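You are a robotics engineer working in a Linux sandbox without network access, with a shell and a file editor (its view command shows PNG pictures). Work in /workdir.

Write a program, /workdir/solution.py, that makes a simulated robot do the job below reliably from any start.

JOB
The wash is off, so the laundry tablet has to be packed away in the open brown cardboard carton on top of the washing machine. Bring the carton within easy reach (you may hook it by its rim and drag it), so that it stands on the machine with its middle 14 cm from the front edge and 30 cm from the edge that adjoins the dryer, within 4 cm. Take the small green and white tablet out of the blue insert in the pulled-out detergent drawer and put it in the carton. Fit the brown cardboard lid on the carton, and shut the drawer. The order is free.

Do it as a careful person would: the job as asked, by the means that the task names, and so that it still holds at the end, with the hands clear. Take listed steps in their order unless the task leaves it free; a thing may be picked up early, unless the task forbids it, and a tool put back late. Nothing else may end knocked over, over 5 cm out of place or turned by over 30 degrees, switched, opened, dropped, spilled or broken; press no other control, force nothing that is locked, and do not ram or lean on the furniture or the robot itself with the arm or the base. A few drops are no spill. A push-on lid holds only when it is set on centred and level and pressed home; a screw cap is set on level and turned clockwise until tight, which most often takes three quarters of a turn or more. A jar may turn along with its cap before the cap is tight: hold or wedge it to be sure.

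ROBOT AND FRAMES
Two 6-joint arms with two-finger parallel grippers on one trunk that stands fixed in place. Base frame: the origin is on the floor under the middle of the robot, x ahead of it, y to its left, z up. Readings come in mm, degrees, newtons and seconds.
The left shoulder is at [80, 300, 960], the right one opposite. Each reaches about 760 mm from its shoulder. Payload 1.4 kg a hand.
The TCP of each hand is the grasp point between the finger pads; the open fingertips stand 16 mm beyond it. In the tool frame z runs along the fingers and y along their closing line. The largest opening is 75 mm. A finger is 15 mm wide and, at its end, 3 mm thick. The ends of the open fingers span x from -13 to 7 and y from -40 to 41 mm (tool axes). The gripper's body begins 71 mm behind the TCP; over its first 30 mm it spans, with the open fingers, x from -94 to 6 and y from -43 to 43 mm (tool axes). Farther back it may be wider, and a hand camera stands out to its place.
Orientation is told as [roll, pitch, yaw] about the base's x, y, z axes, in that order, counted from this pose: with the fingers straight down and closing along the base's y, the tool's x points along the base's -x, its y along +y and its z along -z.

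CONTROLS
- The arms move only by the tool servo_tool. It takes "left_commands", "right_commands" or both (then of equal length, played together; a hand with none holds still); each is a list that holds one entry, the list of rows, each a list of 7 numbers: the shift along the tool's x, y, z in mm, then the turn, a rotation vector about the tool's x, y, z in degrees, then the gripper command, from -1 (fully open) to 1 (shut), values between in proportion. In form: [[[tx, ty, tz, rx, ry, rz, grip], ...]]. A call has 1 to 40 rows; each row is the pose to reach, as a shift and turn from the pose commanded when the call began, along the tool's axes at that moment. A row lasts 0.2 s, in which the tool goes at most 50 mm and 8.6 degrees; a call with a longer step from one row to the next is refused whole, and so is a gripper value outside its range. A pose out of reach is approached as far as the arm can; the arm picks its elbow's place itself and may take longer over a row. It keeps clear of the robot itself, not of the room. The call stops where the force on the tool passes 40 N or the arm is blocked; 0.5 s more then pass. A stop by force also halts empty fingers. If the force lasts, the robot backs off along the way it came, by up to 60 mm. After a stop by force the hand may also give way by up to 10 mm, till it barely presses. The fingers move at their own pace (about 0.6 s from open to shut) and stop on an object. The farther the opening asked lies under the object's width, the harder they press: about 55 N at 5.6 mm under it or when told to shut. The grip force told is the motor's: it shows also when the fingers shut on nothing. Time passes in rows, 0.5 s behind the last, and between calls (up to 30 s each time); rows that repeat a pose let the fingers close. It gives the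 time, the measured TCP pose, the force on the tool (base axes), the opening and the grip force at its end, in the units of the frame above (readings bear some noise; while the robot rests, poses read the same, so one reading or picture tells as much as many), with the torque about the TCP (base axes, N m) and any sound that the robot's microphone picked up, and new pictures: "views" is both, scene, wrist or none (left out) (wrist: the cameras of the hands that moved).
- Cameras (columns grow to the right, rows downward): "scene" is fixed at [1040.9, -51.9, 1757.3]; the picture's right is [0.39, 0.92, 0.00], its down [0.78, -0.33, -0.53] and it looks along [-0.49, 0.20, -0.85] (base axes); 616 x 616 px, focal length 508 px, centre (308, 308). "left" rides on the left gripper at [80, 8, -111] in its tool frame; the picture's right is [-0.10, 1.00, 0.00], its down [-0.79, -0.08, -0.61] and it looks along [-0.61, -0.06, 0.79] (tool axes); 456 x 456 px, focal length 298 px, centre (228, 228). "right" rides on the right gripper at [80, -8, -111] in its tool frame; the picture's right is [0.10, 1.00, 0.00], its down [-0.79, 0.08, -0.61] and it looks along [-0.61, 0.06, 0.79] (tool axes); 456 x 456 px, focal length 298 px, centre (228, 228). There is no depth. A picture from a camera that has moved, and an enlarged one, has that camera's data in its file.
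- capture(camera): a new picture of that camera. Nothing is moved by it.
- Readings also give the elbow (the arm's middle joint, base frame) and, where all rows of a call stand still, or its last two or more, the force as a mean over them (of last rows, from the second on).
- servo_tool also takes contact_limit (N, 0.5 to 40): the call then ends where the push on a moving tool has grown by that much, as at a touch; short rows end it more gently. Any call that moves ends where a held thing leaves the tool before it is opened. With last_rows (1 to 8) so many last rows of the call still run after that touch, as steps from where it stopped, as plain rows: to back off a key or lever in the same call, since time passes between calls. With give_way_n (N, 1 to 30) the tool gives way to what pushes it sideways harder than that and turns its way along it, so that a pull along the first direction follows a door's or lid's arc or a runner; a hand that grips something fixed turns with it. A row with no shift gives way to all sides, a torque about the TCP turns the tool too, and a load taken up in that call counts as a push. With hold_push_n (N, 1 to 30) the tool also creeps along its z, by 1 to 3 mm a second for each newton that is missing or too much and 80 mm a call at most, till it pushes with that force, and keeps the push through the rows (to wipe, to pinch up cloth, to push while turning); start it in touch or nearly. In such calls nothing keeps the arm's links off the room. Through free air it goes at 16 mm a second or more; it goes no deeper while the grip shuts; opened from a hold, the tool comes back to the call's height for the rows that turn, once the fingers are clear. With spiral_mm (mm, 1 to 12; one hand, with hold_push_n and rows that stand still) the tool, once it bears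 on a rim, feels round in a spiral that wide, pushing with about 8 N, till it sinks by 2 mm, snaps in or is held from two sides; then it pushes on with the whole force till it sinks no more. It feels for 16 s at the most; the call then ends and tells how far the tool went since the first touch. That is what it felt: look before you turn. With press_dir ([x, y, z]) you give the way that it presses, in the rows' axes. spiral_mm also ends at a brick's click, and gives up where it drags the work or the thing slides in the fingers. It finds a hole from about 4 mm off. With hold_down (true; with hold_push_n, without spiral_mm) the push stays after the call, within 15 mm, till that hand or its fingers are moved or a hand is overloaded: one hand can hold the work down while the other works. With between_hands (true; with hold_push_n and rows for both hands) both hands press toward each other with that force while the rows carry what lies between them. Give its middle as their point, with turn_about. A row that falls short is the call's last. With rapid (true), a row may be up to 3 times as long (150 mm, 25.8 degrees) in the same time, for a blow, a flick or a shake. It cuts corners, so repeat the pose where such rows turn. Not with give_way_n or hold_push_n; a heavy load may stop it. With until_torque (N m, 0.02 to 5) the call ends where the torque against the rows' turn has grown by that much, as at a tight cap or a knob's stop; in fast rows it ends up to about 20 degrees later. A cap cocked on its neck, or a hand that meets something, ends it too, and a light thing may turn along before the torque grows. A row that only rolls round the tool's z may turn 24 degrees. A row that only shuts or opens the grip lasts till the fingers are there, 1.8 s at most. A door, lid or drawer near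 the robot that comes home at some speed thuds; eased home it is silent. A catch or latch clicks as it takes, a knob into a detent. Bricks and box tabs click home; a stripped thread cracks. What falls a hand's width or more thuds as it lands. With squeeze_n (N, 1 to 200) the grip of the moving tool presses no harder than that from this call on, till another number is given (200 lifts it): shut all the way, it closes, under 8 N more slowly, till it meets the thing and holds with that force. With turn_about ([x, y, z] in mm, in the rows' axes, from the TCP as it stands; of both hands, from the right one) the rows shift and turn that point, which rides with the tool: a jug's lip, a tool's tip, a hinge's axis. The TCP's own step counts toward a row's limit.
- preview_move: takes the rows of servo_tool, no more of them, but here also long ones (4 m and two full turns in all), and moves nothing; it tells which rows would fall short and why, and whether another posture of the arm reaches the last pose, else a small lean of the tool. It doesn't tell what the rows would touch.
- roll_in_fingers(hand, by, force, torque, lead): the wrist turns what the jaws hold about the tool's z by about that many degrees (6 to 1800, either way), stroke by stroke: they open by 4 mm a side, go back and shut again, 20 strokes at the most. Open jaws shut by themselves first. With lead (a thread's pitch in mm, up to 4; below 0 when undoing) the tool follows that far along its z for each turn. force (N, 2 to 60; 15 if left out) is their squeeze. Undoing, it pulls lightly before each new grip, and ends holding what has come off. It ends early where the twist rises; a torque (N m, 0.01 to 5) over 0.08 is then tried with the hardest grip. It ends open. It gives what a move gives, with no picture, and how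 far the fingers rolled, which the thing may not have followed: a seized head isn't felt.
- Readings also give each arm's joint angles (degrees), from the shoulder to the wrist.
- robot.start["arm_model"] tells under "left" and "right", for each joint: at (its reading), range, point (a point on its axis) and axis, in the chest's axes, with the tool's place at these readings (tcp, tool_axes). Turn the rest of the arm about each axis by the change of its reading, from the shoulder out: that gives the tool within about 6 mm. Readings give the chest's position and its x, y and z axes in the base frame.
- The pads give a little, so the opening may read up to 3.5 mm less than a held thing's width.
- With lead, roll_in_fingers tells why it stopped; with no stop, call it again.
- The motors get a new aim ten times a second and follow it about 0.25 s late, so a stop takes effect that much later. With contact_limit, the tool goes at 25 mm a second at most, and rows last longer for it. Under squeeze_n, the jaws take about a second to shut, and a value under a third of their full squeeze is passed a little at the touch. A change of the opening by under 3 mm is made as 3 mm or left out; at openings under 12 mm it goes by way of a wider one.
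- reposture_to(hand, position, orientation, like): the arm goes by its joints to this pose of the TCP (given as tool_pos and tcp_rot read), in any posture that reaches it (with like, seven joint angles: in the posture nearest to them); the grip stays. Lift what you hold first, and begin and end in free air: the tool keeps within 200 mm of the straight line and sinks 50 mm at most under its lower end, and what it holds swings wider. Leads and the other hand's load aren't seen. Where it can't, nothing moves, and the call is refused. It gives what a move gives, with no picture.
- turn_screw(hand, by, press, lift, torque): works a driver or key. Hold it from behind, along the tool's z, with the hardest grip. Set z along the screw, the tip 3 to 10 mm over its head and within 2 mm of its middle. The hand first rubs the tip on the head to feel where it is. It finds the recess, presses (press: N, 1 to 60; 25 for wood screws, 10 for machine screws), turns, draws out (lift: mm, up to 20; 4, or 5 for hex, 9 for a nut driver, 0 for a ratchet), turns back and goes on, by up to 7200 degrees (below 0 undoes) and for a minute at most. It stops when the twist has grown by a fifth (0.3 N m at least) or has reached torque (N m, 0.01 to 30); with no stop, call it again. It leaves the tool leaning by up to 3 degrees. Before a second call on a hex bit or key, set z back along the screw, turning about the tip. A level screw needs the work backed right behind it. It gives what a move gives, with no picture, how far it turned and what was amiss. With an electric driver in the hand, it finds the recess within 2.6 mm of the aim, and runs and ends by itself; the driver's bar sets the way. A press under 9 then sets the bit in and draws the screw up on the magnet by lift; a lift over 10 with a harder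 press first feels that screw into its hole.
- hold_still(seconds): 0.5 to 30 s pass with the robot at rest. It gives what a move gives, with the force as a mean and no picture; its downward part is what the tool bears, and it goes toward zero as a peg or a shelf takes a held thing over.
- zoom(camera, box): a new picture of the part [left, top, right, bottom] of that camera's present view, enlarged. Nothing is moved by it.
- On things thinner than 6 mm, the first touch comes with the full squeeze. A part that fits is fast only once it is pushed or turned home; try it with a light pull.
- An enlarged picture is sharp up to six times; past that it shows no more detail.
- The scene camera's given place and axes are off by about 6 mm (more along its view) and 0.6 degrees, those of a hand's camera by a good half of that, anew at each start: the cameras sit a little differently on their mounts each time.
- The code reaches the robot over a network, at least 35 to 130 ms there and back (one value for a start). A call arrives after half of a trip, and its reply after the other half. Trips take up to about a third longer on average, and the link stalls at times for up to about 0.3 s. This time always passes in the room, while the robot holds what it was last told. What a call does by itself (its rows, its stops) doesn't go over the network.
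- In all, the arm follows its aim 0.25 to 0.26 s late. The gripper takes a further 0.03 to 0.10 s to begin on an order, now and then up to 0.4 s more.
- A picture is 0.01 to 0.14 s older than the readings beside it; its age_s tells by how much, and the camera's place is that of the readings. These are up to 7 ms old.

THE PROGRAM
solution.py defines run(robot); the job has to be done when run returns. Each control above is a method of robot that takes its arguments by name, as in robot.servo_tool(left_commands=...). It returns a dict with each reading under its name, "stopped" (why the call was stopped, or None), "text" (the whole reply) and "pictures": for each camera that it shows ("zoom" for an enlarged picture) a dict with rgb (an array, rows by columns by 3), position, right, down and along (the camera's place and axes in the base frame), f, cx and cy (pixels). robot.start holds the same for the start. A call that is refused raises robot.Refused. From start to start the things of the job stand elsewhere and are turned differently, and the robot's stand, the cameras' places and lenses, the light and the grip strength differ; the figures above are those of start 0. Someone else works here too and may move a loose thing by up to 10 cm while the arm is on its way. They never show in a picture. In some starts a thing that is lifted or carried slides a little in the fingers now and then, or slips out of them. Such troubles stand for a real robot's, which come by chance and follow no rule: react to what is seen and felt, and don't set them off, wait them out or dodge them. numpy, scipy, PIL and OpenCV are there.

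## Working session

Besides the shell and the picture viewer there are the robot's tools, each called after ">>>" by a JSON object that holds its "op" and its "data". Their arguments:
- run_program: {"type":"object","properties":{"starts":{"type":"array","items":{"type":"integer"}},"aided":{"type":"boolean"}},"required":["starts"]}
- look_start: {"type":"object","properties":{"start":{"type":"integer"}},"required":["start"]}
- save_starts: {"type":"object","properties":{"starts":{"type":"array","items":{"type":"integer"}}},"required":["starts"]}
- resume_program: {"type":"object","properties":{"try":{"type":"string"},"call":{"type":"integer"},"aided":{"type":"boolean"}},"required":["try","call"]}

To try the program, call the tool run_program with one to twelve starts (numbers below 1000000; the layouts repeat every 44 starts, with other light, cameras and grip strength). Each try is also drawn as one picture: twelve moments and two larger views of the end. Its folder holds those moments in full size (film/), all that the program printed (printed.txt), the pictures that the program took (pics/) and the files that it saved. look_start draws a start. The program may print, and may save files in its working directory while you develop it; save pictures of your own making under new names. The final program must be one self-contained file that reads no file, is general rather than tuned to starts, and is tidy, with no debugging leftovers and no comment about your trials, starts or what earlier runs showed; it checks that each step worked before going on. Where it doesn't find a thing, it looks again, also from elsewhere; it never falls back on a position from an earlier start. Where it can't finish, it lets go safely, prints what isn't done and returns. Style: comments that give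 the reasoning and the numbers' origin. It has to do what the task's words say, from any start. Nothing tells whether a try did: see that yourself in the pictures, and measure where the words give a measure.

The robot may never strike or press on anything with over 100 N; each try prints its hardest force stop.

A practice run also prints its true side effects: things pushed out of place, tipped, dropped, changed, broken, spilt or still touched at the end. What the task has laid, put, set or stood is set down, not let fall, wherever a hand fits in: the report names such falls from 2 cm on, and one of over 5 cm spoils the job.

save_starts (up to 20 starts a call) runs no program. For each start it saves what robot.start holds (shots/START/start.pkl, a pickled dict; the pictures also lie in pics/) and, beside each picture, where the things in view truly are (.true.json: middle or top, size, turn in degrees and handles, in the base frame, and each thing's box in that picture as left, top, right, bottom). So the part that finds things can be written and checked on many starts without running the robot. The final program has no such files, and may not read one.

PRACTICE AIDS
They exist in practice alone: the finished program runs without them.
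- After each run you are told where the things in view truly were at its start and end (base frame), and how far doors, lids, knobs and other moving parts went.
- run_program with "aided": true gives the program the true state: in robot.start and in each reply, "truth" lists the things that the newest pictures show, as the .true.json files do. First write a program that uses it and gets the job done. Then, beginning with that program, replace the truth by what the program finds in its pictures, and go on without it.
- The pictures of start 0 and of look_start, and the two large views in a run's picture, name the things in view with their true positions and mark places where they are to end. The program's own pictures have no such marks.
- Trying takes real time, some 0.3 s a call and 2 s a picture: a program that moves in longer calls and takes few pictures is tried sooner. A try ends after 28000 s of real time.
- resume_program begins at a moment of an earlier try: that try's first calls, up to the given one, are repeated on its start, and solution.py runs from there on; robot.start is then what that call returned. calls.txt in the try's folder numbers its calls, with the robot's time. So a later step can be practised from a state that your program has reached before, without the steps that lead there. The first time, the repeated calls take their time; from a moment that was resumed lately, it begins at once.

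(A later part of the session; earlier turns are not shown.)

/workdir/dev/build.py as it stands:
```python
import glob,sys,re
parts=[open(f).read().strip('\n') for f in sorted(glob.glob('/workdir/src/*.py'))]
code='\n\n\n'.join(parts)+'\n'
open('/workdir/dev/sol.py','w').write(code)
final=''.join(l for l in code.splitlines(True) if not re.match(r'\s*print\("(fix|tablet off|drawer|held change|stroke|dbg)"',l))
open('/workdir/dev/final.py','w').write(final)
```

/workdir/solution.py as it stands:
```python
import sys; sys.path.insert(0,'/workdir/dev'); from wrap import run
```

```bash
cd /workdir/dev; python3 build.py; awk 'length>120' final.py; python3 unused.py; grep -n "print(" final.py; wc final.py; cp final.py ../solution.py; python3 -c "import ast;ast.parse(open('/workdir/solution.py').read())"; sed -n 1,60p final.py
```

```text
        print("dbg finger", error.round(1), round(match[best] / ((grey > 0).sum() + 1), 2), step_between(self.lid, lid).round(1))
1175:        print("dbg finger", error.round(1), round(match[best] / ((grey > 0).sum() + 1), 2), step_between(self.lid, lid).round(1))
2267:        print("dbg rise", rise.round(1))
2328:                print("Setback:", setback)
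2342:        print("Not done: " + "; ".join(missing) if missing else "Done.")
  2346  16142 125644 final.py
"""Pack the laundry tablet away in the carton on the washing machine.

The scene camera finds the machine, the carton, the lid, the soap and the tablet by fitting
their outlines to the picture.  Every hand pose is then chosen by a search over a kinematic
and a collision model of the arms, so nothing depends on where the robot stands.  The arms'
readings are off by up to 20 mm at the fingertips, so before each touch the hand's own camera
fits the same outlines and the aim is corrected by the difference.  After each step the scene
is looked at anew, and the next step follows from what is seen: that is both the check of the
last one and the answer to a slip, or to a thing that someone else has moved.

The lid is wider than the grip and lies closed side up.  It is therefore slid part way over an
edge of the machine and taken there between its top and the foot of its skirt.  It has only 1 mm
of play on the carton, less than the soft arms can keep to, so the carton itself guides it: the
lid is laid on overhanging toward the hand, drawn sideways against one wall till its skirt falls
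over the other too, and then pushed home like a sliding lid.

Lengths are in mm and angles in degrees.  A pose is a 4 x 4 matrix; stacks of them are worked
on at once.
"""
import itertools
from collections import namedtuple
from contextlib import contextmanager, suppress

import cv2
import numpy as np
from scipy.ndimage import gaussian_filter1d
from scipy.spatial.transform import Rotation

# Outer sizes of the loose things; each thing's frame lies at its middle.
CARTON = np.array([192.0, 132.0, 96.0])
LID = np.array([200.0, 140.0, 25.0])
SOAP = np.array([80.0, 52.0, 28.0])
TABLET = np.array([40.0, 28.0, 18.0])
INSERT = np.array([110.0, 110.0, 46.0])
CARD = 3.0                                  # thickness of the cardboard
BEVEL = 1.8                                 # its folds are round, so a top face ends this much sooner

# The machine's frame lies on the floor under the middle of the pulled-out insert; x runs along
# the front toward the dryer and y toward the wall.  Figures are triangulated from pictures.
TOP = 850.0                                 # height of the machine's top
RIM = TOP + CARTON[2]
LEFT, RIGHT, FRONT, BACK = -103.0, 473.0, 85.0, 554.0
SHOULDER = 98.0                             # the front edge is rounded; the flat top begins here
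WALL = 600.0
INSERT_FLOOR, INSERT_RIM, INSERT_HALF = 745.0, 745.0 + INSERT[2], INSERT[0] / 2
PANEL_FACE, PANEL_TOP, PANEL_HALF = -83.0, 819.0, 85.0      # the open drawer's front
DRAWER_TRAVEL = 170.0
GOAL = np.array([RIGHT + 6 - 300, SHOULDER + 140])          # 6: that edge is rounded too
GOAL_TOLERANCE = 40.0

# The robot's own cross beam, and its camera pole and column (x, radius, from z, to z).
BEAM = np.array([[-80.0, -434.0, 793.0], [161.0, 434.0, 859.0]])
POSTS = ((-46.0, 26.0, 900.0, 1400.0), (0.0, 85.0, 300.0, 600.0))
HANDS = ("left", "right")


class Setback(Exception):
    """A step didn't work out; the job looks again and plans anew."""
```

>>> {"op": "run_program", "data": {"starts": [248,249,250,251,252,253,254,255,256,257,258,259]}}

```text
start 248: the program ran to its end; ended at 290 s after 204 calls; force stops 0; side effects: none; picture: runs/045_start248/film.png
truly, at the start (base frame, mm): keepsake box middle [734.0, 385.0, 898.0], turned -18.0 degrees; washing machine top top [590.0, 260.0, 850.0], turned -90.0 degrees; laundry tablet middle [404.0, -58.0, 754.0], turned -90.0 degrees; keepsake box lid middle [417.0, 351.0, 862.0], turned -63.0 degrees; washing machine detergent drawer middle [404.0, -83.0, 763.0], slid to 170.0 (shut 0.0, open 170.0); detergent insert middle [404.0, -58.0, 766.0], turned 0.0 degrees; washing machine programme dial middle [582.0, 19.0, 779.0], turned to 0.0 degrees (shut 0.0, open 300.0)
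truly, at the end (base frame, mm): keepsake box middle [591.0, 197.0, 898.0], turned -64.0 degrees; keepsake box lid middle [591.0, 199.0, 936.0], turned -64.0 degrees; washing machine detergent drawer middle [404.0, 87.0, 763.0], slid to -0.0 (shut 0.0, open 170.0)
truly, parts that move: washing machine detergent drawer slides from 0 (shut) to 170 (open) mm: 170 at the start, -0 to 170 on the way, -0 at the end; washing machine programme dial turns from 0 (shut) to 300 (open) degrees: 0 at the start, 0 to 0 on the way, 0 at the end; washing machine door turns from 0 (shut) to 125 (open) degrees: 0 at the start, 0 to 0 on the way, 0 at the end
dbg finger [-2.3  2.   0. ] 0.89 [ 1.   1.5  6.  -2.1  4.   0.2]
dbg rise -1.1
Done.

start 249: the program ran to its end; ended at 284 s after 202 calls; force stops 0; side effects: none; picture: runs/045_start249/film.png
truly, at the start (base frame, mm): keepsake box middle [316.0, 824.0, 898.0], turned -67.0 degrees; washing machine top top [375.0, 672.0, 850.0], turned -45.0 degrees; laundry tablet middle [468.0, 315.0, 754.0], turned -45.0 degrees; keepsake box lid middle [183.0, 644.0, 862.0], turned 148.0 degrees; washing machine detergent drawer middle [486.0, 297.0, 763.0], slid to 170.0 (shut 0.0, open 170.0); detergent insert middle [468.0, 315.0, 766.0], turned 45.0 degrees; washing machine programme dial middle [540.0, 496.0, 779.0], turned to 0.0 degrees (shut 0.0, open 300.0); washing machine door middle [549.0, 494.0, 510.0], turned to 0.0 degrees (shut 0.0, open 125.0); washing machine start key middle [672.0, 640.0, 775.0], slid to -0.0 (shut 0.0, open 2.0)
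truly, at the end (base frame, mm): keepsake box middle [421.0, 591.0, 898.0], turned 13.0 degrees; keepsake box lid middle [421.0, 593.0, 936.0], turned -167.0 degrees; washing machine detergent drawer middle [366.0, 418.0, 763.0], slid to -0.0 (shut 0.0, open 170.0)
truly, parts that move: washing machine detergent drawer slides from 0 (shut) to 170 (open) mm: 170 at the start, -0 to 170 on the way, -0 at the end; washing machine programme dial turns from 0 (shut) to 300 (open) degrees: 0 at the start, 0 to 0 on the way, 0 at the end; washing machine door turns from 0 (shut) to 125 (open) degrees: 0 at the start, 0 to 0 on the way, 0 at the end; washing machine start key slides from 0 (shut) to 2 (open) mm: -0 at the start, -0 to -0 on the way, -0 at the end; washing machine power key slides from 0 (shut) to 2 (open) mm: -0 at the start, -0 to -0 on the way, -0 at the end; tumble dryer programme dial turns from 0 (shut) to 210 (open) degrees: 0 at the start, 0 to 0 on the way, 0 at the end
dbg finger [  6.5 -11.    0. ] 0.66 [-1.4  0.6 -5.2  0.6  1.8 -0.6]
dbg finger [0.9 1.2 0. ] 0.97 [-0.5 -0.2  8.9  2.5 11.1  0.3]
dbg rise -2.0
Done.

start 250: the program ran to its end; ended at 313 s after 228 calls; force stops 0; side effects: none; picture: runs/045_start250/film.png
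truly, at the start (base frame, mm): keepsake box middle [748.0, 348.0, 898.0], turned -136.0 degrees; washing machine top top [590.0, 260.0, 850.0], turned -90.0 degrees; laundry tablet middle [404.0, -58.0, 754.0], turned -90.0 degrees; keepsake box lid middle [405.0, 319.0, 862.0], turned 146.0 degrees; washing machine detergent drawer middle [404.0, -83.0, 763.0], slid to 170.0 (shut 0.0, open 170.0); detergent insert middle [404.0, -58.0, 766.0], turned 0.0 degrees
truly, at the end (base frame, mm): keepsake box middle [586.0, 183.0, 898.0], turned 151.0 degrees; washing machine top top [590.0, 260.0, 850.0], turned -90.0 degrees; keepsake box lid middle [587.0, 184.0, 936.0], turned 151.0 degrees; washing machine detergent drawer middle [404.0, 87.0, 763.0], slid to -0.0 (shut 0.0, open 170.0)
truly, parts that move: washing machine detergent drawer slides from 0 (shut) to 170 (open) mm: 170 at the start, -0 to 170 on the way, -0 at the end; washing machine start key slides from 0 (shut) to 2 (open) mm: -0 at the start, -0 to -0 on the way, -0 at the end; washing machine power key slides from 0 (shut) to 2 (open) mm: -0 at the start, -0 to -0 on the way, -0 at the end; washing machine door turns from 0 (shut) to 125 (open) degrees: 0 at the start, 0 to 0 on the way, 0 at the end; washing machine programme dial turns from 0 (shut) to 300 (open) degrees: 0 at the start, 0 to 0 on the way, 0 at the end
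dbg finger [13.  2.  0.] 0.96 [-0.8  2.3 -1.8 -1.4  1.8 -0.6]
dbg finger [-1.5 -1.9  0. ] 0.92 [ 2.8  4.   0.8  1.1  0.4 -1.1]
dbg rise 1.3
Done.

start 251: the program ran to its end; ended at 257 s after 193 calls; force stops 0; side effects: none; picture: runs/045_start251/film.png
truly, at the start (base frame, mm): keepsake box middle [671.0, 347.0, 898.0], turned -3.0 degrees; washing machine top top [640.0, 310.0, 850.0], turned -90.0 degrees; laundry tablet middle [454.0, -8.0, 754.0], turned -90.0 degrees; keepsake box lid middle [435.0, 365.0, 862.0], turned -162.0 degrees; washing machine detergent drawer middle [454.0, -33.0, 763.0], slid to 170.0 (shut 0.0, open 170.0); detergent insert middle [454.0, -8.0, 766.0], turned 0.0 degrees
truly, at the end (base frame, mm): keepsake box middle [635.0, 245.0, 898.0], turned -2.0 degrees; washing machine top top [640.0, 310.0, 850.0], turned -90.0 degrees; keepsake box lid middle [636.0, 247.0, 936.0], turned 178.0 degrees; washing machine detergent drawer middle [454.0, 137.0, 763.0], slid to -0.0 (shut 0.0, open 170.0)
truly, parts that move: washing machine detergent drawer slides from 0 (shut) to 170 (open) mm: 170 at the start, -0 to 170 on the way, -0 at the end; washing machine door turns from 0 (shut) to 125 (open) degrees: 0 at the start, 0 to 0 on the way, 0 at the end; washing machine start key slides from 0 (shut) to 2 (open) mm: -0 at the start, -0 to -0 on the way, -0 at the end; washing machine power key slides from 0 (shut) to 2 (open) mm: -0 at the start, -0 to -0 on the way, -0 at the end; washing machine programme dial turns from 0 (shut) to 300 (open) degrees: 0 at the start, 0 to 0 on the way, 0 at the end
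dbg finger [0.7 5.  0. ] 0.96 [-0.4  4.4  9.4 -3.4 -0.2 -0.4]
dbg rise -5.0
Done.

start 252: the program ran to its end; ended at 270 s after 205 calls; force stops 0; side effects: none; picture: runs/045_start252/film.png
truly, at the start (base frame, mm): keepsake box middle [681.0, 357.0, 898.0], turned 37.0 degrees; washing machine top top [640.0, 210.0, 850.0], turned -90.0 degrees; laundry tablet middle [454.0, -108.0, 754.0], turned -90.0 degrees; keepsake box lid middle [445.0, 108.0, 862.0], turned 46.0 degrees; washing machine detergent drawer middle [454.0, -133.0, 763.0], slid to 170.0 (shut 0.0, open 170.0); detergent insert middle [454.0, -108.0, 766.0], turned 0.0 degrees; washing machine programme dial middle [632.0, -31.0, 779.0], turned to 0.0 degrees (shut 0.0, open 300.0)
truly, at the end (base frame, mm): keepsake box middle [640.0, 125.0, 898.0], turned 37.0 degrees; washing machine top top [640.0, 210.0, 850.0], turned -90.0 degrees; keepsake box lid middle [642.0, 125.0, 936.0], turned 37.0 degrees; washing machine detergent drawer middle [454.0, 37.0, 763.0], slid to -0.0 (shut 0.0, open 170.0)
truly, parts that move: washing machine detergent drawer slides from 0 (shut) to 170 (open) mm: 170 at the start, -0 to 170 on the way, -0 at the end; washing machine programme dial turns from 0 (shut) to 300 (open) degrees: 0 at the start, 0 to 0 on the way, 0 at the end; washing machine door turns from 0 (shut) to 125 (open) degrees: 0 at the start, 0 to 0 on the way, 0 at the end; washing machine power key slides from 0 (shut) to 2 (open) mm: -0 at the start, -0 to -0 on the way, -0 at the end; washing machine start key slides from 0 (shut) to 2 (open) mm: -0 at the start, -0 to -0 on the way, -0 at the end
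dbg finger [0.3 2.6 0. ] 0.91 [-1.7  1.8  3.8 -4.4 -4.1 -0.1]
dbg rise -2.6
Done.

start 253: the program ran to its end; ended at 322 s after 244 calls; force stops 0; side effects: none; picture: runs/045_start253/film.png
truly, at the start (base frame, mm): keepsake box middle [676.0, 278.0, 898.0], turned 102.0 degrees; laundry tablet middle [404.0, -58.0, 754.0], turned -90.0 degrees; keepsake box lid middle [479.0, 400.0, 862.0], turned -101.0 degrees; washing machine detergent drawer middle [404.0, -83.0, 763.0], slid to 170.0 (shut 0.0, open 170.0); detergent insert middle [404.0, -58.0, 766.0], turned 0.0 degrees; washing machine programme dial middle [582.0, 19.0, 779.0], turned to 0.0 degrees (shut 0.0, open 300.0)
truly, at the end (base frame, mm): keepsake box middle [594.0, 174.0, 898.0], turned 84.0 degrees; keepsake box lid middle [595.0, 175.0, 936.0], turned -96.0 degrees; washing machine detergent drawer middle [404.0, 87.0, 763.0], slid to -0.0 (shut 0.0, open 170.0)
truly, parts that move: washing machine detergent drawer slides from 0 (shut) to 170 (open) mm: 170 at the start, -0 to 170 on the way, -0 at the end; washing machine programme dial turns from 0 (shut) to 300 (open) degrees: 0 at the start, 0 to 0 on the way, 0 at the end; washing machine start key slides from 0 (shut) to 2 (open) mm: -0 at the start, -0 to -0 on the way, -0 at the end; washing machine power key slides from 0 (shut) to 2 (open) mm: -0 at the start, -0 to -0 on the way, -0 at the end; washing machine door turns from 0 (shut) to 125 (open) degrees: 0 at the start, 0 to 0 on the way, 0 at the end
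dbg finger [-0.1  8.6  0. ] 0.9 [-5.4  6.  -7.4  0.1  0.3  0.1]
dbg finger [-3.3  0.5  0. ] 0.9 [-2.7  2.8 -4.5  0.9 -0.1  0.3]
dbg rise 0.3
Done.

start 254: the program ran to its end; ended at 242 s after 175 calls; force stops 0; side effects: none; picture: runs/045_start254/film.png
truly, at the start (base frame, mm): keepsake box middle [661.0, 484.0, 898.0], turned 152.0 degrees; washing machine top top [590.0, 360.0, 850.0], turned -90.0 degrees; laundry tablet middle [404.0, 42.0, 754.0], turned -90.0 degrees; keepsake box lid middle [376.0, 467.0, 862.0], turned 175.0 degrees; washing machine detergent drawer middle [404.0, 17.0, 763.0], slid to 170.0 (shut 0.0, open 170.0); washing machine programme dial middle [582.0, 119.0, 779.0], turned to 0.0 degrees (shut 0.0, open 300.0); detergent insert middle [404.0, 42.0, 766.0], turned 0.0 degrees; laundry soap bar middle [751.0, 260.0, 864.0], turned -90.0 degrees
truly, at the end (base frame, mm): keepsake box middle [594.0, 278.0, 898.0], turned 155.0 degrees; washing machine top top [590.0, 360.0, 850.0], turned -90.0 degrees; keepsake box lid middle [595.0, 279.0, 936.0], turned 155.0 degrees; washing machine detergent drawer middle [404.0, 187.0, 763.0], slid to 0.0 (shut 0.0, open 170.0)
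truly, parts that move: washing machine detergent drawer slides from 0 (shut) to 170 (open) mm: 170 at the start, -0 to 170 on the way, 0 at the end; washing machine programme dial turns from 0 (shut) to 300 (open) degrees: 0 at the start, 0 to 0 on the way, 0 at the end; washing machine power key slides from 0 (shut) to 2 (open) mm: -0 at the start, -0 to -0 on the way, -0 at the end; washing machine door turns from 0 (shut) to 125 (open) degrees: 0 at the start, 0 to 0 on the way, 0 at the end
dbg finger [2.8 2.8 0. ] 0.86 [-0.3  0.3  5.6 -2.3 -3.2 -1. ]
dbg rise -6.0
Done.

start 255: the program ran to its end; ended at 242 s after 188 calls; force stops 0; side effects: none; picture: runs/045_start255/film.png
truly, at the start (base frame, mm): keepsake box middle [696.0, 227.0, 898.0], turned 102.0 degrees; washing machine top top [640.0, 210.0, 850.0], turned -90.0 degrees; laundry tablet middle [454.0, -108.0, 754.0], turned -90.0 degrees; keepsake box lid middle [455.0, 358.0, 862.0], turned -24.0 degrees; washing machine detergent drawer middle [454.0, -133.0, 763.0], slid to 170.0 (shut 0.0, open 170.0); detergent insert middle [454.0, -108.0, 766.0], turned 0.0 degrees; washing machine programme dial middle [632.0, -31.0, 779.0], turned to 0.0 degrees (shut 0.0, open 300.0)
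truly, at the end (base frame, mm): keepsake box middle [626.0, 148.0, 898.0], turned 99.0 degrees; keepsake box lid middle [627.0, 150.0, 936.0], turned -81.0 degrees; washing machine detergent drawer middle [454.0, 37.0, 763.0], slid to -0.0 (shut 0.0, open 170.0)
truly, parts that move: washing machine detergent drawer slides from 0 (shut) to 170 (open) mm: 170 at the start, -0 to 170 on the way, -0 at the end; washing machine programme dial turns from 0 (shut) to 300 (open) degrees: 0 at the start, 0 to 0 on the way, 0 at the end; washing machine start key slides from 0 (shut) to 2 (open) mm: -0 at the start, -0 to -0 on the way, -0 at the end; washing machine power key slides from 0 (shut) to 2 (open) mm: -0 at the start, -0 to -0 on the way, -0 at the end; washing machine door turns from 0 (shut) to 125 (open) degrees: 0 at the start, 0 to 0 on the way, 0 at the end
dbg finger [-4.8  4.9  0. ] 0.88 [-0.6  2.8  6.6 -1.3 -2.2  0.3]
dbg finger [-4.7 -0.3  0. ] 0.89 [-0.4  3.5  3.   0.3 -2.3  1.2]
dbg rise -4.2
Done.

start 256: the program ran to its end; ended at 309 s after 227 calls; force stops 0; side effects: none; picture: runs/045_start256/film.png
truly, at the start (base frame, mm): keepsake box middle [767.0, 321.0, 898.0], turned -149.0 degrees; washing machine top top [590.0, 260.0, 850.0], turned -90.0 degrees; laundry tablet middle [404.0, -58.0, 754.0], turned -90.0 degrees; keepsake box lid middle [430.0, 269.0, 862.0], turned 47.0 degrees; washing machine detergent drawer middle [404.0, -83.0, 763.0], slid to 170.0 (shut 0.0, open 170.0); detergent insert middle [404.0, -58.0, 766.0], turned 0.0 degrees; washing machine programme dial middle [582.0, 19.0, 779.0], turned to 0.0 degrees (shut 0.0, open 300.0)
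truly, at the end (base frame, mm): keepsake box middle [570.0, 168.0, 898.0], turned 151.0 degrees; washing machine top top [590.0, 260.0, 850.0], turned -90.0 degrees; keepsake box lid middle [571.0, 167.0, 936.0], turned -29.0 degrees; washing machine detergent drawer middle [404.0, 87.0, 763.0], slid to -0.0 (shut 0.0, open 170.0)
truly, parts that move: washing machine detergent drawer slides from 0 (shut) to 170 (open) mm: 170 at the start, -0 to 170 on the way, -0 at the end; washing machine programme dial turns from 0 (shut) to 300 (open) degrees: 0 at the start, 0 to 0 on the way, 0 at the end; washing machine door turns from 0 (shut) to 125 (open) degrees: 0 at the start, 0 to 0 on the way, 0 at the end; washing machine start key slides from 0 (shut) to 2 (open) mm: -0 at the start, -0 to -0 on the way, -0 at the end; washing machine power key slides from 0 (shut) to 2 (open) mm: -0 at the start, -0 to -0 on the way, -0 at the end
dbg finger [-0.4  3.8  0. ] 0.95 [-9.7  0.9 -1.1 -2.3 -3.7 -0.1]
dbg rise -7.4
Done.

start 257: the program ran to its end; ended at 248 s after 173 calls; force stops 0; side effects: none; picture: runs/045_start257/film.png
truly, at the start (base frame, mm): keepsake box middle [642.0, 373.0, 898.0], turned 90.0 degrees; washing machine top top [640.0, 210.0, 850.0], turned -90.0 degrees; laundry tablet middle [454.0, -108.0, 754.0], turned -90.0 degrees; keepsake box lid middle [470.0, 73.0, 862.0], turned 147.0 degrees; washing machine detergent drawer middle [454.0, -133.0, 763.0], slid to 170.0 (shut 0.0, open 170.0); detergent insert middle [454.0, -108.0, 766.0], turned 0.0 degrees; washing machine programme dial middle [632.0, -31.0, 779.0], turned to 0.0 degrees (shut 0.0, open 300.0)
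truly, at the end (base frame, mm): keepsake box middle [630.0, 146.0, 898.0], turned 89.0 degrees; keepsake box lid middle [630.0, 147.0, 936.0], turned 89.0 degrees; washing machine detergent drawer middle [454.0, 37.0, 763.0], slid to 0.0 (shut 0.0, open 170.0)
truly, parts that move: washing machine detergent drawer slides from 0 (shut) to 170 (open) mm: 170 at the start, 0 to 170 on the way, 0 at the end; washing machine programme dial turns from 0 (shut) to 300 (open) degrees: 0 at the start, 0 to 0 on the way, 0 at the end; washing machine door turns from 0 (shut) to 125 (open) degrees: 0 at the start, 0 to 0 on the way, 0 at the end; washing machine start key slides from 0 (shut) to 2 (open) mm: -0 at the start, -0 to -0 on the way, -0 at the end; washing machine power key slides from 0 (shut) to 2 (open) mm: -0 at the start, -0 to -0 on the way, -0 at the end
dbg finger [2.7 0.2 0. ] 0.83 [ 0.6  3.9  1.7 -2.  -0.3  0.2]
dbg rise -9.1
Done.

start 258: the program ran to its end; ended at 336 s after 255 calls; force stops 0; side effects: none; picture: runs/045_start258/film.png
truly, at the start (base frame, mm): keepsake box middle [766.0, 364.0, 898.0], turned 11.0 degrees; washing machine top top [640.0, 210.0, 850.0], turned -90.0 degrees; laundry tablet middle [454.0, -108.0, 754.0], turned -90.0 degrees; keepsake box lid middle [460.0, 246.0, 862.0], turned -6.0 degrees; washing machine detergent drawer middle [454.0, -133.0, 763.0], slid to 170.0 (shut 0.0, open 170.0); detergent insert middle [454.0, -108.0, 766.0], turned 0.0 degrees; washing machine programme dial middle [632.0, -31.0, 779.0], turned to 0.0 degrees (shut 0.0, open 300.0)
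truly, at the end (base frame, mm): keepsake box middle [638.0, 124.0, 898.0], turned 118.0 degrees; keepsake box lid middle [639.0, 124.0, 936.0], turned -62.0 degrees; washing machine detergent drawer middle [454.0, 37.0, 763.0], slid to -0.0 (shut 0.0, open 170.0)
truly, parts that move: washing machine detergent drawer slides from 0 (shut) to 170 (open) mm: 170 at the start, -0 to 170 on the way, -0 at the end; washing machine programme dial turns from 0 (shut) to 300 (open) degrees: 0 at the start, 0 to 0 on the way, 0 at the end; washing machine start key slides from 0 (shut) to 2 (open) mm: -0 at the start, -0 to -0 on the way, -0 at the end; washing machine power key slides from 0 (shut) to 2 (open) mm: -0 at the start, -0 to -0 on the way, -0 at the end; washing machine door turns from 0 (shut) to 125 (open) degrees: 0 at the start, 0 to 0 on the way, 0 at the end
dbg finger [-7.1  0.9  0. ] 0.88 [-1.4  2.2 -2.3 -0.1 -1.6  0.4]
dbg finger [-2.1 -0.5  0. ] 0.88 [-1.5  3.  -3.1 -0.2 -1.2  0.4]
dbg rise -5.5
Done.

start 259: the program ran to its end; ended at 274 s after 185 calls; force stops 0; side effects: none; picture: runs/045_start259/film.png
truly, at the start (base frame, mm): keepsake box middle [656.0, 290.0, 898.0], turned -145.0 degrees; laundry tablet middle [454.0, -58.0, 754.0], turned -90.0 degrees; keepsake box lid middle [443.0, 269.0, 862.0], turned -96.0 degrees; washing machine detergent drawer middle [454.0, -83.0, 763.0], slid to 170.0 (shut 0.0, open 170.0); detergent insert middle [454.0, -58.0, 766.0], turned 0.0 degrees; washing machine programme dial middle [632.0, 19.0, 779.0], turned to 0.0 degrees (shut 0.0, open 300.0)
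truly, at the end (base frame, mm): keepsake box middle [642.0, 184.0, 898.0], turned -99.0 degrees; keepsake box lid middle [643.0, 185.0, 936.0], turned -99.0 degrees; washing machine detergent drawer middle [454.0, 87.0, 763.0], slid to -0.0 (shut 0.0, open 170.0)
truly, parts that move: washing machine detergent drawer slides from 0 (shut) to 170 (open) mm: 170 at the start, -0 to 170 on the way, -0 at the end; washing machine programme dial turns from 0 (shut) to 300 (open) degrees: 0 at the start, 0 to 0 on the way, 0 at the end; washing machine door turns from 0 (shut) to 125 (open) degrees: 0 at the start, 0 to 0 on the way, 0 at the end; washing machine start key slides from 0 (shut) to 2 (open) mm: -0 at the start, -0 to -0 on the way, -0 at the end; washing machine power key slides from 0 (shut) to 2 (open) mm: -0 at the start, -0 to -0 on the way, -0 at the end
dbg finger [-0.1  4.4  0. ] 0.89 [-8.8  4.4 -7.9  0.4  0.5 -0.4]
dbg rise -3.7
Done.
```

```bash
cd /workdir/dev; cat build.py; sed -n 60,300p final.py; sed -n '/^def machine_edges/,/^# ---.*moving/p' final.py
```

```text
import glob,sys,re
parts=[open(f).read().strip('\n') for f in sorted(glob.glob('/workdir/src/*.py'))]
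code='\n\n\n'.join(parts)+'\n'
open('/workdir/dev/sol.py','w').write(code)
final=''.join(l for l in code.splitlines(True) if not re.match(r'\s*print\("(fix|tablet off|drawer|held change|stroke|dbg)"',l))
open('/workdir/dev/final.py','w').write(final)

class Stopped(Setback):
    """A move was cut short by a force, or by the loss of what was held."""


class Unseen(Setback):
    """Something isn't to be seen; the arms make way for another look."""


# ---------------------------------------------------------------- poses

def shift(x=0.0, y=0.0, z=0.0):
    x, y, z = np.broadcast_arrays(x, y, z)
    pose = np.tile(np.eye(4), x.shape + (1, 1))
    pose[..., :3, 3] = np.stack([x, y, z], -1)
    return pose


def turn(axis, angle):
    angle = np.radians(angle)
    i, j = {"x": (1, 2), "y": (2, 0), "z": (0, 1)}[axis]
    pose = np.tile(np.eye(4), np.shape(angle) + (1, 1))
    pose[..., i, i] = pose[..., j, j] = np.cos(angle)
    pose[..., j, i] = np.sin(angle)
    pose[..., i, j] = -np.sin(angle)
    return pose


def moved(vector):
    return shift(*np.moveaxis(np.asarray(vector, float), -1, 0))


def standing(x, y, z, yaw):
    return shift(x, y, z) @ turn("z", yaw)


def inverse(pose):
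    back = np.swapaxes(pose, -1, -2).copy()
    back[..., 3, :3] = 0
    back[..., :3, 3] = -np.einsum("...ji,...j->...i", pose[..., :3, :3], pose[..., :3, 3])
    return back


def placed(pose, points):
    return np.asarray(points, float) @ np.swapaxes(pose[..., :3, :3], -1, -2) + pose[..., None, :3, 3]


def nudged(pose, step):
    """The pose shifted by step[:3] and turned about its own origin by step[3:], in base axes."""
    out = pose.copy()
    out[:3, :3] = Rotation.from_rotvec(step[3:], degrees=True).as_matrix() @ pose[:3, :3]
    out[:3, 3] += step[:3]
    return out


def step_between(a, b):
    spin = Rotation.from_matrix(b[:3, :3] @ a[:3, :3].T).as_rotvec(degrees=True)
    return np.concatenate([b[:3, 3] - a[:3, 3], spin])


def yaw_of(pose):
    return np.degrees(np.arctan2(pose[..., 1, 0], pose[..., 0, 0]))


def wrapped(angle, period=360.0):
    return (angle + period / 2) % period - period / 2


def norm(vectors):
    return np.linalg.norm(vectors, axis=-1)


def combinations(*axes):
    return [grid.ravel() for grid in np.meshgrid(*axes, indexing="ij")]


def corners(size):
    return np.array(list(itertools.product((-0.5, 0.5), repeat=3))) * size


DOWN = np.diag([-1.0, 1.0, -1.0, 1.0])      # the tool's axes at roll, pitch, yaw = 0


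def pointing(heading, dip, roll=0.0):
    """Tool axes with the fingers along a heading, dipped below the level and rolled about z."""
    return turn("z", heading) @ turn("y", np.subtract(dip, 90)) @ DOWN @ turn("z", roll)


SEAT = shift(z=(CARTON[2] - LID[2]) / 2 + CARD)             # the seated lid in the carton's frame
SKIRT = LID[2] - CARD


def askew(fall, offset, lift=0.0):
    """The lid off its seat, in the carton's frame; fall and offset are level vectors.

    It slopes by fall across the carton and lies lift above the rim at its lowest side or corner.
    """
    slope = np.degrees(np.arctan(fall / (CARTON - np.abs(offset))))
    corner = np.sign(fall) * CARTON / 2 + [0, 0, LID[2] / 2 - CARD]
    return (SEAT @ moved(corner + [0, 0, lift]) @ turn("y", slope[..., 0]) @ turn("x", -slope[..., 1])
            @ moved(offset - corner))


# ---------------------------------------------------------------- the arm's model

# Link lengths and offsets, read off robot.start["arm_model"].
UPPER_ARM, FOREARM, FOREARM_BEND, WRIST_LINK = 264.0, 252.2, 13.8, 74.2
HAND_LENGTH, FINGER_OFFSET, SHOULDER_OFFSET = 166.0, 44.6, 20.0
TIP = 16.0                                  # the fingertips stand this far beyond the TCP
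WIDEST = 75.0
HAND_CAMERA = shift(80, 0, -111) @ turn("y", -38) @ turn("z", 90)       # in the tool's frame
# Joints as used here: swing, shoulder, elbow, wrist pitch, wrist yaw, roll; left-turning for
# both arms.  The elbow stays bent and the wrist yaw short of its singular ends.
JOINT_LOW = np.array([-140.0, -80.0, 32.0, -88.0, -76.0, -118.0])
JOINT_HIGH = np.array([140.0, 118.0, 170.0, 88.0, 76.0, 118.0])


def arm_base(hand):
    return np.array([60.0, 300.0 if hand == "left" else -300.0, 960.0])


def bearing(hand, point):
    away = point - arm_base(hand)
    return np.degrees(np.arctan2(away[..., 1], away[..., 0]))


def arm_frames(hand, joints):
    """Frames at the elbow, the wrist's pitch axis, its yaw axis and the TCP."""
    swing, shoulder, elbow, pitch, yaw, roll = np.moveaxis(joints, -1, 0)
    at_elbow = (moved(arm_base(hand)) @ turn("z", swing) @ shift(SHOULDER_OFFSET)
                @ turn("y", shoulder) @ shift(z=UPPER_ARM))
    at_pitch = at_elbow @ turn("y", elbow - FOREARM_BEND) @ shift(z=FOREARM)
    at_yaw = at_pitch @ turn("y", pitch + FOREARM_BEND) @ shift(z=WRIST_LINK)
    tool = at_yaw @ turn("x", -yaw) @ turn("z", roll) @ shift(FINGER_OFFSET, 0, HAND_LENGTH)
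    return at_elbow, at_pitch, at_yaw, tool


def arm_joints(hand, tool):
    """The joints for a tool pose (elbow up); out of reach, those of the stretched arm toward it."""
    wrist = placed(tool, [[-FINGER_OFFSET, 0, -HAND_LENGTH]])[..., 0, :] - arm_base(hand)
    swing = np.degrees(np.arctan2(wrist[..., 1], wrist[..., 0]))
    local = turn("z", -swing) @ tool
    yaw = np.degrees(np.arcsin(np.clip(local[..., 1, 2], -1, 1)))
    slope = np.arctan2(local[..., 0, 2], local[..., 2, 2]) % (2 * np.pi)
    out = norm(wrist[..., :2]) - SHOULDER_OFFSET - WRIST_LINK * np.sin(slope)
    up = wrist[..., 2] - WRIST_LINK * np.cos(slope)
    bend = np.arccos(np.clip((out ** 2 + up ** 2 - UPPER_ARM ** 2 - FOREARM ** 2)
                             / (2 * UPPER_ARM * FOREARM), -1, 0.99))
    shoulder = np.degrees(np.arctan2(out, up) - np.arctan2(FOREARM * np.sin(bend),
                                                           UPPER_ARM + FOREARM * np.cos(bend)))
    elbow, slope = np.degrees(bend) + FOREARM_BEND, np.degrees(slope)
    roll = yaw_of(turn("x", yaw) @ turn("y", -slope) @ local)
    return np.stack([swing, shoulder, elbow, slope - shoulder - elbow, yaw, roll], -1)


def joint_slack(joints):
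    """Degrees to the nearest limit; 2 mm count as one at the arm's full stretch, and at the wrist's
    nearest place to the swing axis, where the real arm would flip to another posture."""
    _, shoulder, elbow, pitch, *_ = np.radians(np.moveaxis(joints, -1, 0))
    bend = elbow - np.radians(FOREARM_BEND)
    reach_left = (UPPER_ARM + FOREARM) * (1 - np.cos(bend / 2)) - 6
    wrist_out = (UPPER_ARM * np.sin(shoulder) + FOREARM * np.sin(shoulder + bend)
                 + WRIST_LINK * np.sin(shoulder + elbow + pitch)) - 50
    to_limits = np.minimum(joints - JOINT_LOW, JOINT_HIGH - joints).min(-1)
    return np.minimum(to_limits, np.minimum(reach_left, wrist_out) / 2)


# The hand as balls (x, y, z, radius) in the tool's frame, sized from enlarged pictures.  A finger
# is a flat plate inside and a wedge outside; its y counts from the inner face.
FINGER_BALLS = np.array([[3, 2, 13, 3], [-4, 2, 13, 3], [2, 3, 4, 5], [-8, 3, 4, 5], [1, 5, -8, 6], [-14, 5, -8, 6],
                         [-1, 7, -22, 8], [-22, 6, -22, 7], [-3, 10, -36, 10], [-31, 7, -37, 9],
                         [-4, 13, -52, 12], [-30, 10, -52, 11], [-55, 8, -53, 10], [-82, 7, -56, 10]], float)
BODY_BALLS = np.array([[x, y, -78, 17] for x in (-10, -44, -78) for y in (-27, 27)]
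                      + [[-45, 0, z, 32] for z in (-105, -140, -175)]
                      + [[10, 0, -122, 10], [35, 0, -122, 10], [58, 0, -122, 10], [84, 0, -122, 19]], float)
FINGER_CORNERS = np.array([[-6, 0, 15.5], [7, 0, 15.5], [7, 2.3, 15.5], [-6, 2.3, 15.5],
                           [-47, 0, -45], [8, 0, -45], [8, 15, -45], [-47, 15, -45]])
FINGERS = range(2 * len(FINGER_BALLS))      # where these lie among an arm's balls
FINGER_ENDS = [i + k * len(FINGER_BALLS) for k in (0, 1) for i in range(8)]
LIMBS = (slice(0, -7), slice(-7, -3), slice(-3, None))      # hand, forearm and upper arm


def hand_balls(gap):
    finger = FINGER_BALLS + [0, gap / 2, 0, 0]
    return np.vstack([finger, finger * [1, -1, 1, 1], BODY_BALLS])


def arm_balls(hand, joints, gap):
    """Centres and radii of the balls that fill the hand and the arm."""
    at_elbow, at_pitch, at_yaw, tool = arm_frames(hand, joints)
    parts = [(tool, hand_balls(gap)),
             (at_yaw, np.array([[-62, 0, -5, 44.0]])),
             (at_pitch, np.array([[0, 0, 0, 46], [0, 0, -65, 36], [0, 0, -125, 38], [0, 0, -185, 42.0]])),
             (at_elbow, np.array([[0, 0, 0, 58], [0, 0, -70, 40], [0, 0, -140, 38.0]]))]
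    return (np.concatenate([placed(frame, balls[:, :3]) for frame, balls in parts], -2),
            np.concatenate([balls[:, 3] for _, balls in parts]))


# ---------------------------------------------------------------- obstacles

def block(low, high, frame=np.eye(4)):
    """An obstacle: the pose of a box's middle and its size."""
    low, high = np.array(low, float), np.array(high, float)
    return frame @ moved((low + high) / 2), high - low


def hollow(pose, size, wall):
    """The four walls and the floor of an open box."""
    x, y, z = size / 2
    return [block(low, high, pose) for low, high in (
        ((-x, -y, -z), (wall - x, y, z)), ((x - wall, -y, -z), (x, y, z)),
        ((-x, -y, -z), (x, wall - y, z)), ((-x, y - wall, -z), (x, y, z)),
        ((-x, -y, -z), (x, y, wall - z)))]


def distance_to(blocks, points):
    """Distance of points (..., n, 3) from the nearest block, negative inside."""
    flat = np.ascontiguousarray(np.insert(np.float32(points).reshape(-1, 3), 3, 1, 1).T)
    nearest = np.full(flat.shape[1], np.inf, np.float32)
    for pose, size in blocks:
        over = np.abs(np.float32(inverse(pose)[:3]) @ flat) - np.float32(size[:, None] / 2)
        distance = np.sqrt((np.maximum(over, 0) ** 2).sum(0)) + np.minimum(over.max(0), 0)
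        nearest = np.minimum(nearest, distance)
    return nearest.reshape(points.shape[:-1])


def hand_room(tools, blocks, gap, skip=()):
    """The least distance of the hand alone from the blocks."""
    balls = np.delete(hand_balls(gap), list(skip), 0)
    return (distance_to(blocks, placed(tools, balls[:, :3])) - balls[:, 3]).min(-1)


def footprint_gap(pose_a, size_a, pose_b, size_b):
    """The widest gap along any side's normal between two upright boxes, negative if they overlap."""
    gaps = []
    for one, size, other, other_size in ((pose_a, size_a, pose_b, size_b), (pose_b, size_b, pose_a, size_a)):
        seen = inverse(one) @ other
        reach = np.abs(seen[..., :2, :3]) @ (other_size / 2)
        gaps.append((np.abs(seen[..., :2, 3]) - reach - size[:2] / 2).max(-1))
    return np.maximum(*gaps)

def machine_edges(eye):
    """Edge pieces of the machine and the open drawer, and their looks, for an eye in its frame.

    Seen from above, each edge has its bright or blue side to the right.
    """
    h = INSERT_HALF
    lines = [((LEFT, BACK, 849), (RIGHT, BACK, 849), BRIGHT_EDGE),
             ((RIGHT, 118, 848), (LEFT, 118, 848), BRIGHT_EDGE),        # the groove behind the fascia
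             ((LEFT, 113, 846), (RIGHT, 113, 846), BRIGHT_EDGE),
             ((RIGHT, BACK, 846), (RIGHT, 120, 846), BRIGHT_EDGE),
             ((486, 120, 848), (486, 520, 848), BRIGHT_EDGE),           # the dryer's edge
             ((-PANEL_HALF, -71, 818), (PANEL_HALF, -71, 818), BRIGHT_EDGE)]
    if eye[0] > LEFT:
        lines.append(((LEFT, 120, 850), (LEFT, BACK, 850), BRIGHT_EDGE))
    ring = [(-h, -h), (-h, h), (h, h), (h, -h)]
    for a, b in zip(ring, ring[1:] + ring[:1]):
        out = np.add(a, b) / (2 * h)
        if out @ eye[:2] < h:               # the rim is the insert's outline on its far sides
            lines.append(((*(0.85 * np.array(a) + 0.15 * h * out), INSERT_RIM),
                          (*(0.85 * np.array(b) + 0.15 * h * out), INSERT_RIM), BLUE_EDGE))
    cuts = [pieces(a, b, 35) for a, b, _ in lines]
    return np.concatenate(cuts), np.array([line[2] for line, cut in zip(lines, cuts) for _ in cut], float)


def robot_edges(eye):
    """The outline of the robot's beam and posts, which are darker than the room."""
    ends, side, _ = box_sight(eye, *block(*BEAM))
    cuts = [np.where(side[:, None, None] > 0, ends, ends[:, ::-1])[side != 0]]
    for x, radius, low, high in POSTS:
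        across = np.cross([x, 0, 0] - eye, [0, 0, 1])
        across *= radius / norm(across)
        cuts += [pieces([x, 0, low] - across, [x, 0, high] - across),
                 pieces([x, 0, high] + across, [x, 0, low] + across)]
    ends = np.concatenate(cuts)
    return ends, np.tile(-np.array(BRIGHT_EDGE), (len(ends), 1))


def find_mount(view, tool, gap):
    """The true pose of a hand's camera in the tool's frame, by the outline of the dark, open fingers.

    That outline is the mean over many pictures: a finger's slanted inner edge and its outer one.
    """
    lines = (((-35.6, 0, -28.5), (-7.8, 0, 12.5)), ((7, 2.3, 15.5), (7.3, 7.1, -13.1)),
             ((7.3, 7.1, -13.1), (8.3, 20.8, -48.5)))
    finger = np.concatenate([pieces(a, b, 9) for a, b in lines]) + [0, gap / 2, 0]
    ends = placed(tool, np.concatenate([finger, finger[:, ::-1] * [1, -1, 1]]))
    error, support = fit_edges(view, lambda step: view.pixels(ends, nudged(view.camera, step)),
                               np.tile(-np.array(BRIGHT_EDGE), (len(ends), 1)), [3.5] * 3 + [0.35] * 3)
    return inverse(tool) @ nudged(view.camera, error * (support.mean() > 0.6))


def find_machine(view):
    """The machine's pose: the blue insert gives its place, and its edges the way it faces."""
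    smooth = cv2.GaussianBlur(view.blue, (0, 0), 1.5)
    best, best_score = None, 0.5
    for patch in blobs(cv2.morphologyEx(np.uint8(smooth > 0.09), cv2.MORPH_CLOSE, np.ones((9, 9))))[:3]:
        spot = view.on_level(patch.mean(0), (INSERT_FLOOR + INSERT_RIM) / 2)
        if len(patch) < (50 * view.focal / view.depth(spot)) ** 2 or norm(spot[:2]) > 1200:
            continue                        # too small for the insert, or far out of reach
        for pose in standing(spot[0], spot[1], 0, np.arange(0, 360, 5.0)):
            ends, looks = machine_edges(placed(inverse(pose), [view.eye])[0])
            used = view.shows(placed(pose, ends)).all(1)
            if used.sum() < 20:
                continue
            step, support = fit_edges(view, lambda s: view.pixels(placed(nudged(pose, s), ends[used])),
                                      looks[used], [12, 12, 5, 0.4, 0.4, 3])
            score = support.sum() / (len(support) + 15)     # a few pieces may be borne out by chance
            if score > best_score:
                best, best_score = nudged(pose, step * [1, 1, 0, 0, 0, 1]), score
    return best


def calibrate(view, machine, boxes):
    """The camera's error and the machine's pose, from one fit to all straight edges in sight.

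    The machine's top and the boxes on it fix the camera's height and lean; the robot's own frame
    ties it to the base frame.
    """
    frames = [np.eye(4), machine] + [pose for pose, _ in boxes]
    parts = [robot_edges(view.eye), machine_edges(placed(inverse(machine), [view.eye])[0])]
    for pose, size in boxes:
        ends, side, _ = box_sight(view.eye, pose, size)
        parts.append((placed(inverse(pose), ends[side != 0]), side[side != 0, None] * np.array(TAN_EDGE)))
    used = [view.shows(placed(frame, ends)).all(1) for frame, (ends, _) in zip(frames, parts)]

    def frame_at(values, i):
        x, y, yaw = values[3 + 3 * i:6 + 3 * i] if i else (0, 0, 0)
        return nudged(frames[i], np.array([x, y, 0, 0, 0, yaw]))

    def project(values):
        points = [placed(frame_at(values, i), parts[i][0][used[i]]) for i in range(len(frames))]
        return view.pixels(np.concatenate(points), nudged(view.camera, values[:6]))

    looks = np.concatenate([part[1][keep] for part, keep in zip(parts, used)])
    # The things were found with the camera as told, so they line up as they are, and only the
    # robot may be far off.  The search therefore starts from joint shifts of camera and things.
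    mix = np.eye(3 + 3 * len(frames))
    for i in range(1, len(frames)):
        lever = frames[i][:3, 3] - view.eye
        mix[3 + 3 * i:5 + 3 * i, :2] = np.eye(2)
        mix[3 + 3 * i:6 + 3 * i, 5] = np.radians(-lever[1]), np.radians(lever[0]), 1
        drop = view.eye[2] - TOP
        mix[3 + 3 * i:5 + 3 * i, 2] = lever[:2] / drop
        mix[3 + 3 * i, 4], mix[4 + 3 * i, 3] = -np.radians(drop), np.radians(drop)
    spread = [5, 5, 5, 0.4, 0.4, 0.4] + [4, 4, 0.6] * (len(frames) - 1)
    values, _ = fit_edges(view, lambda v: project(mix @ v), looks, spread)
    values = mix @ values
    return values[:6], frame_at(values, 1)


# ---------------------------------------------------------------- moving
```

View /workdir/runs/045_start258/film.png

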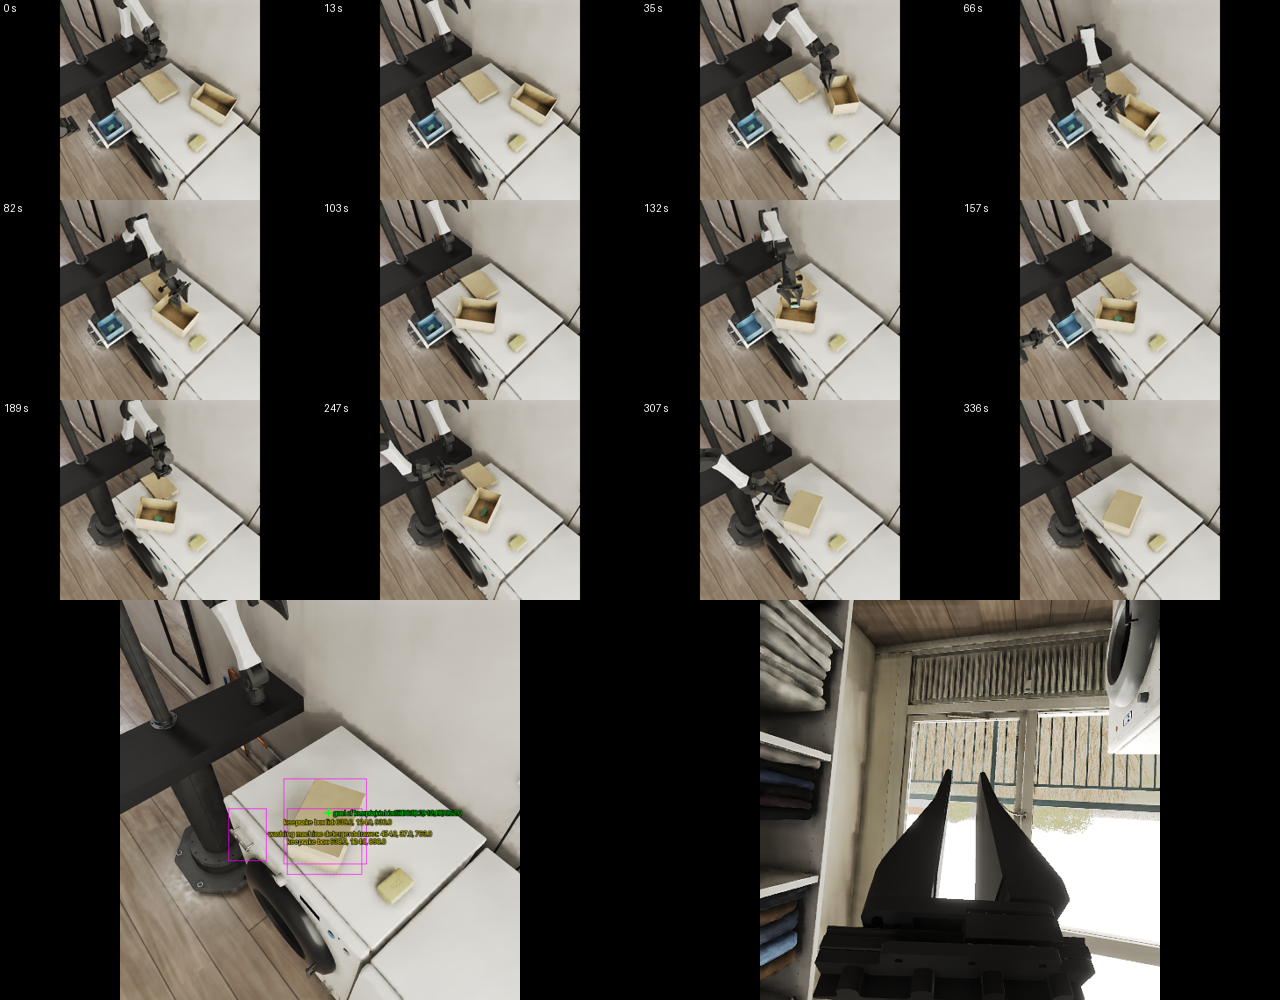

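```bash
cd /workdir/dev; sed -i 's/stroke|dbg)"/stroke|dbg \\w+)"/' build.py; python3 build.py; awk 'length>120' final.py; python3 unused.py; grep -n "print(\|open(\|import " final.py; cp final.py ../solution.py; md5sum ../solution.py
```

```text
20:import itertools
21:from collections import namedtuple
22:from contextlib import contextmanager, suppress
24:import cv2
25:import numpy as np
26:from scipy.ndimage import gaussian_filter1d
27:from scipy.spatial.transform import Rotation
2326:                print("Setback:", setback)
2340:        print("Not done: " + "; ".join(missing) if missing else "Done.")
1661e7ca4ea530bc43c233e67a6de1a0  ../solution.py
```

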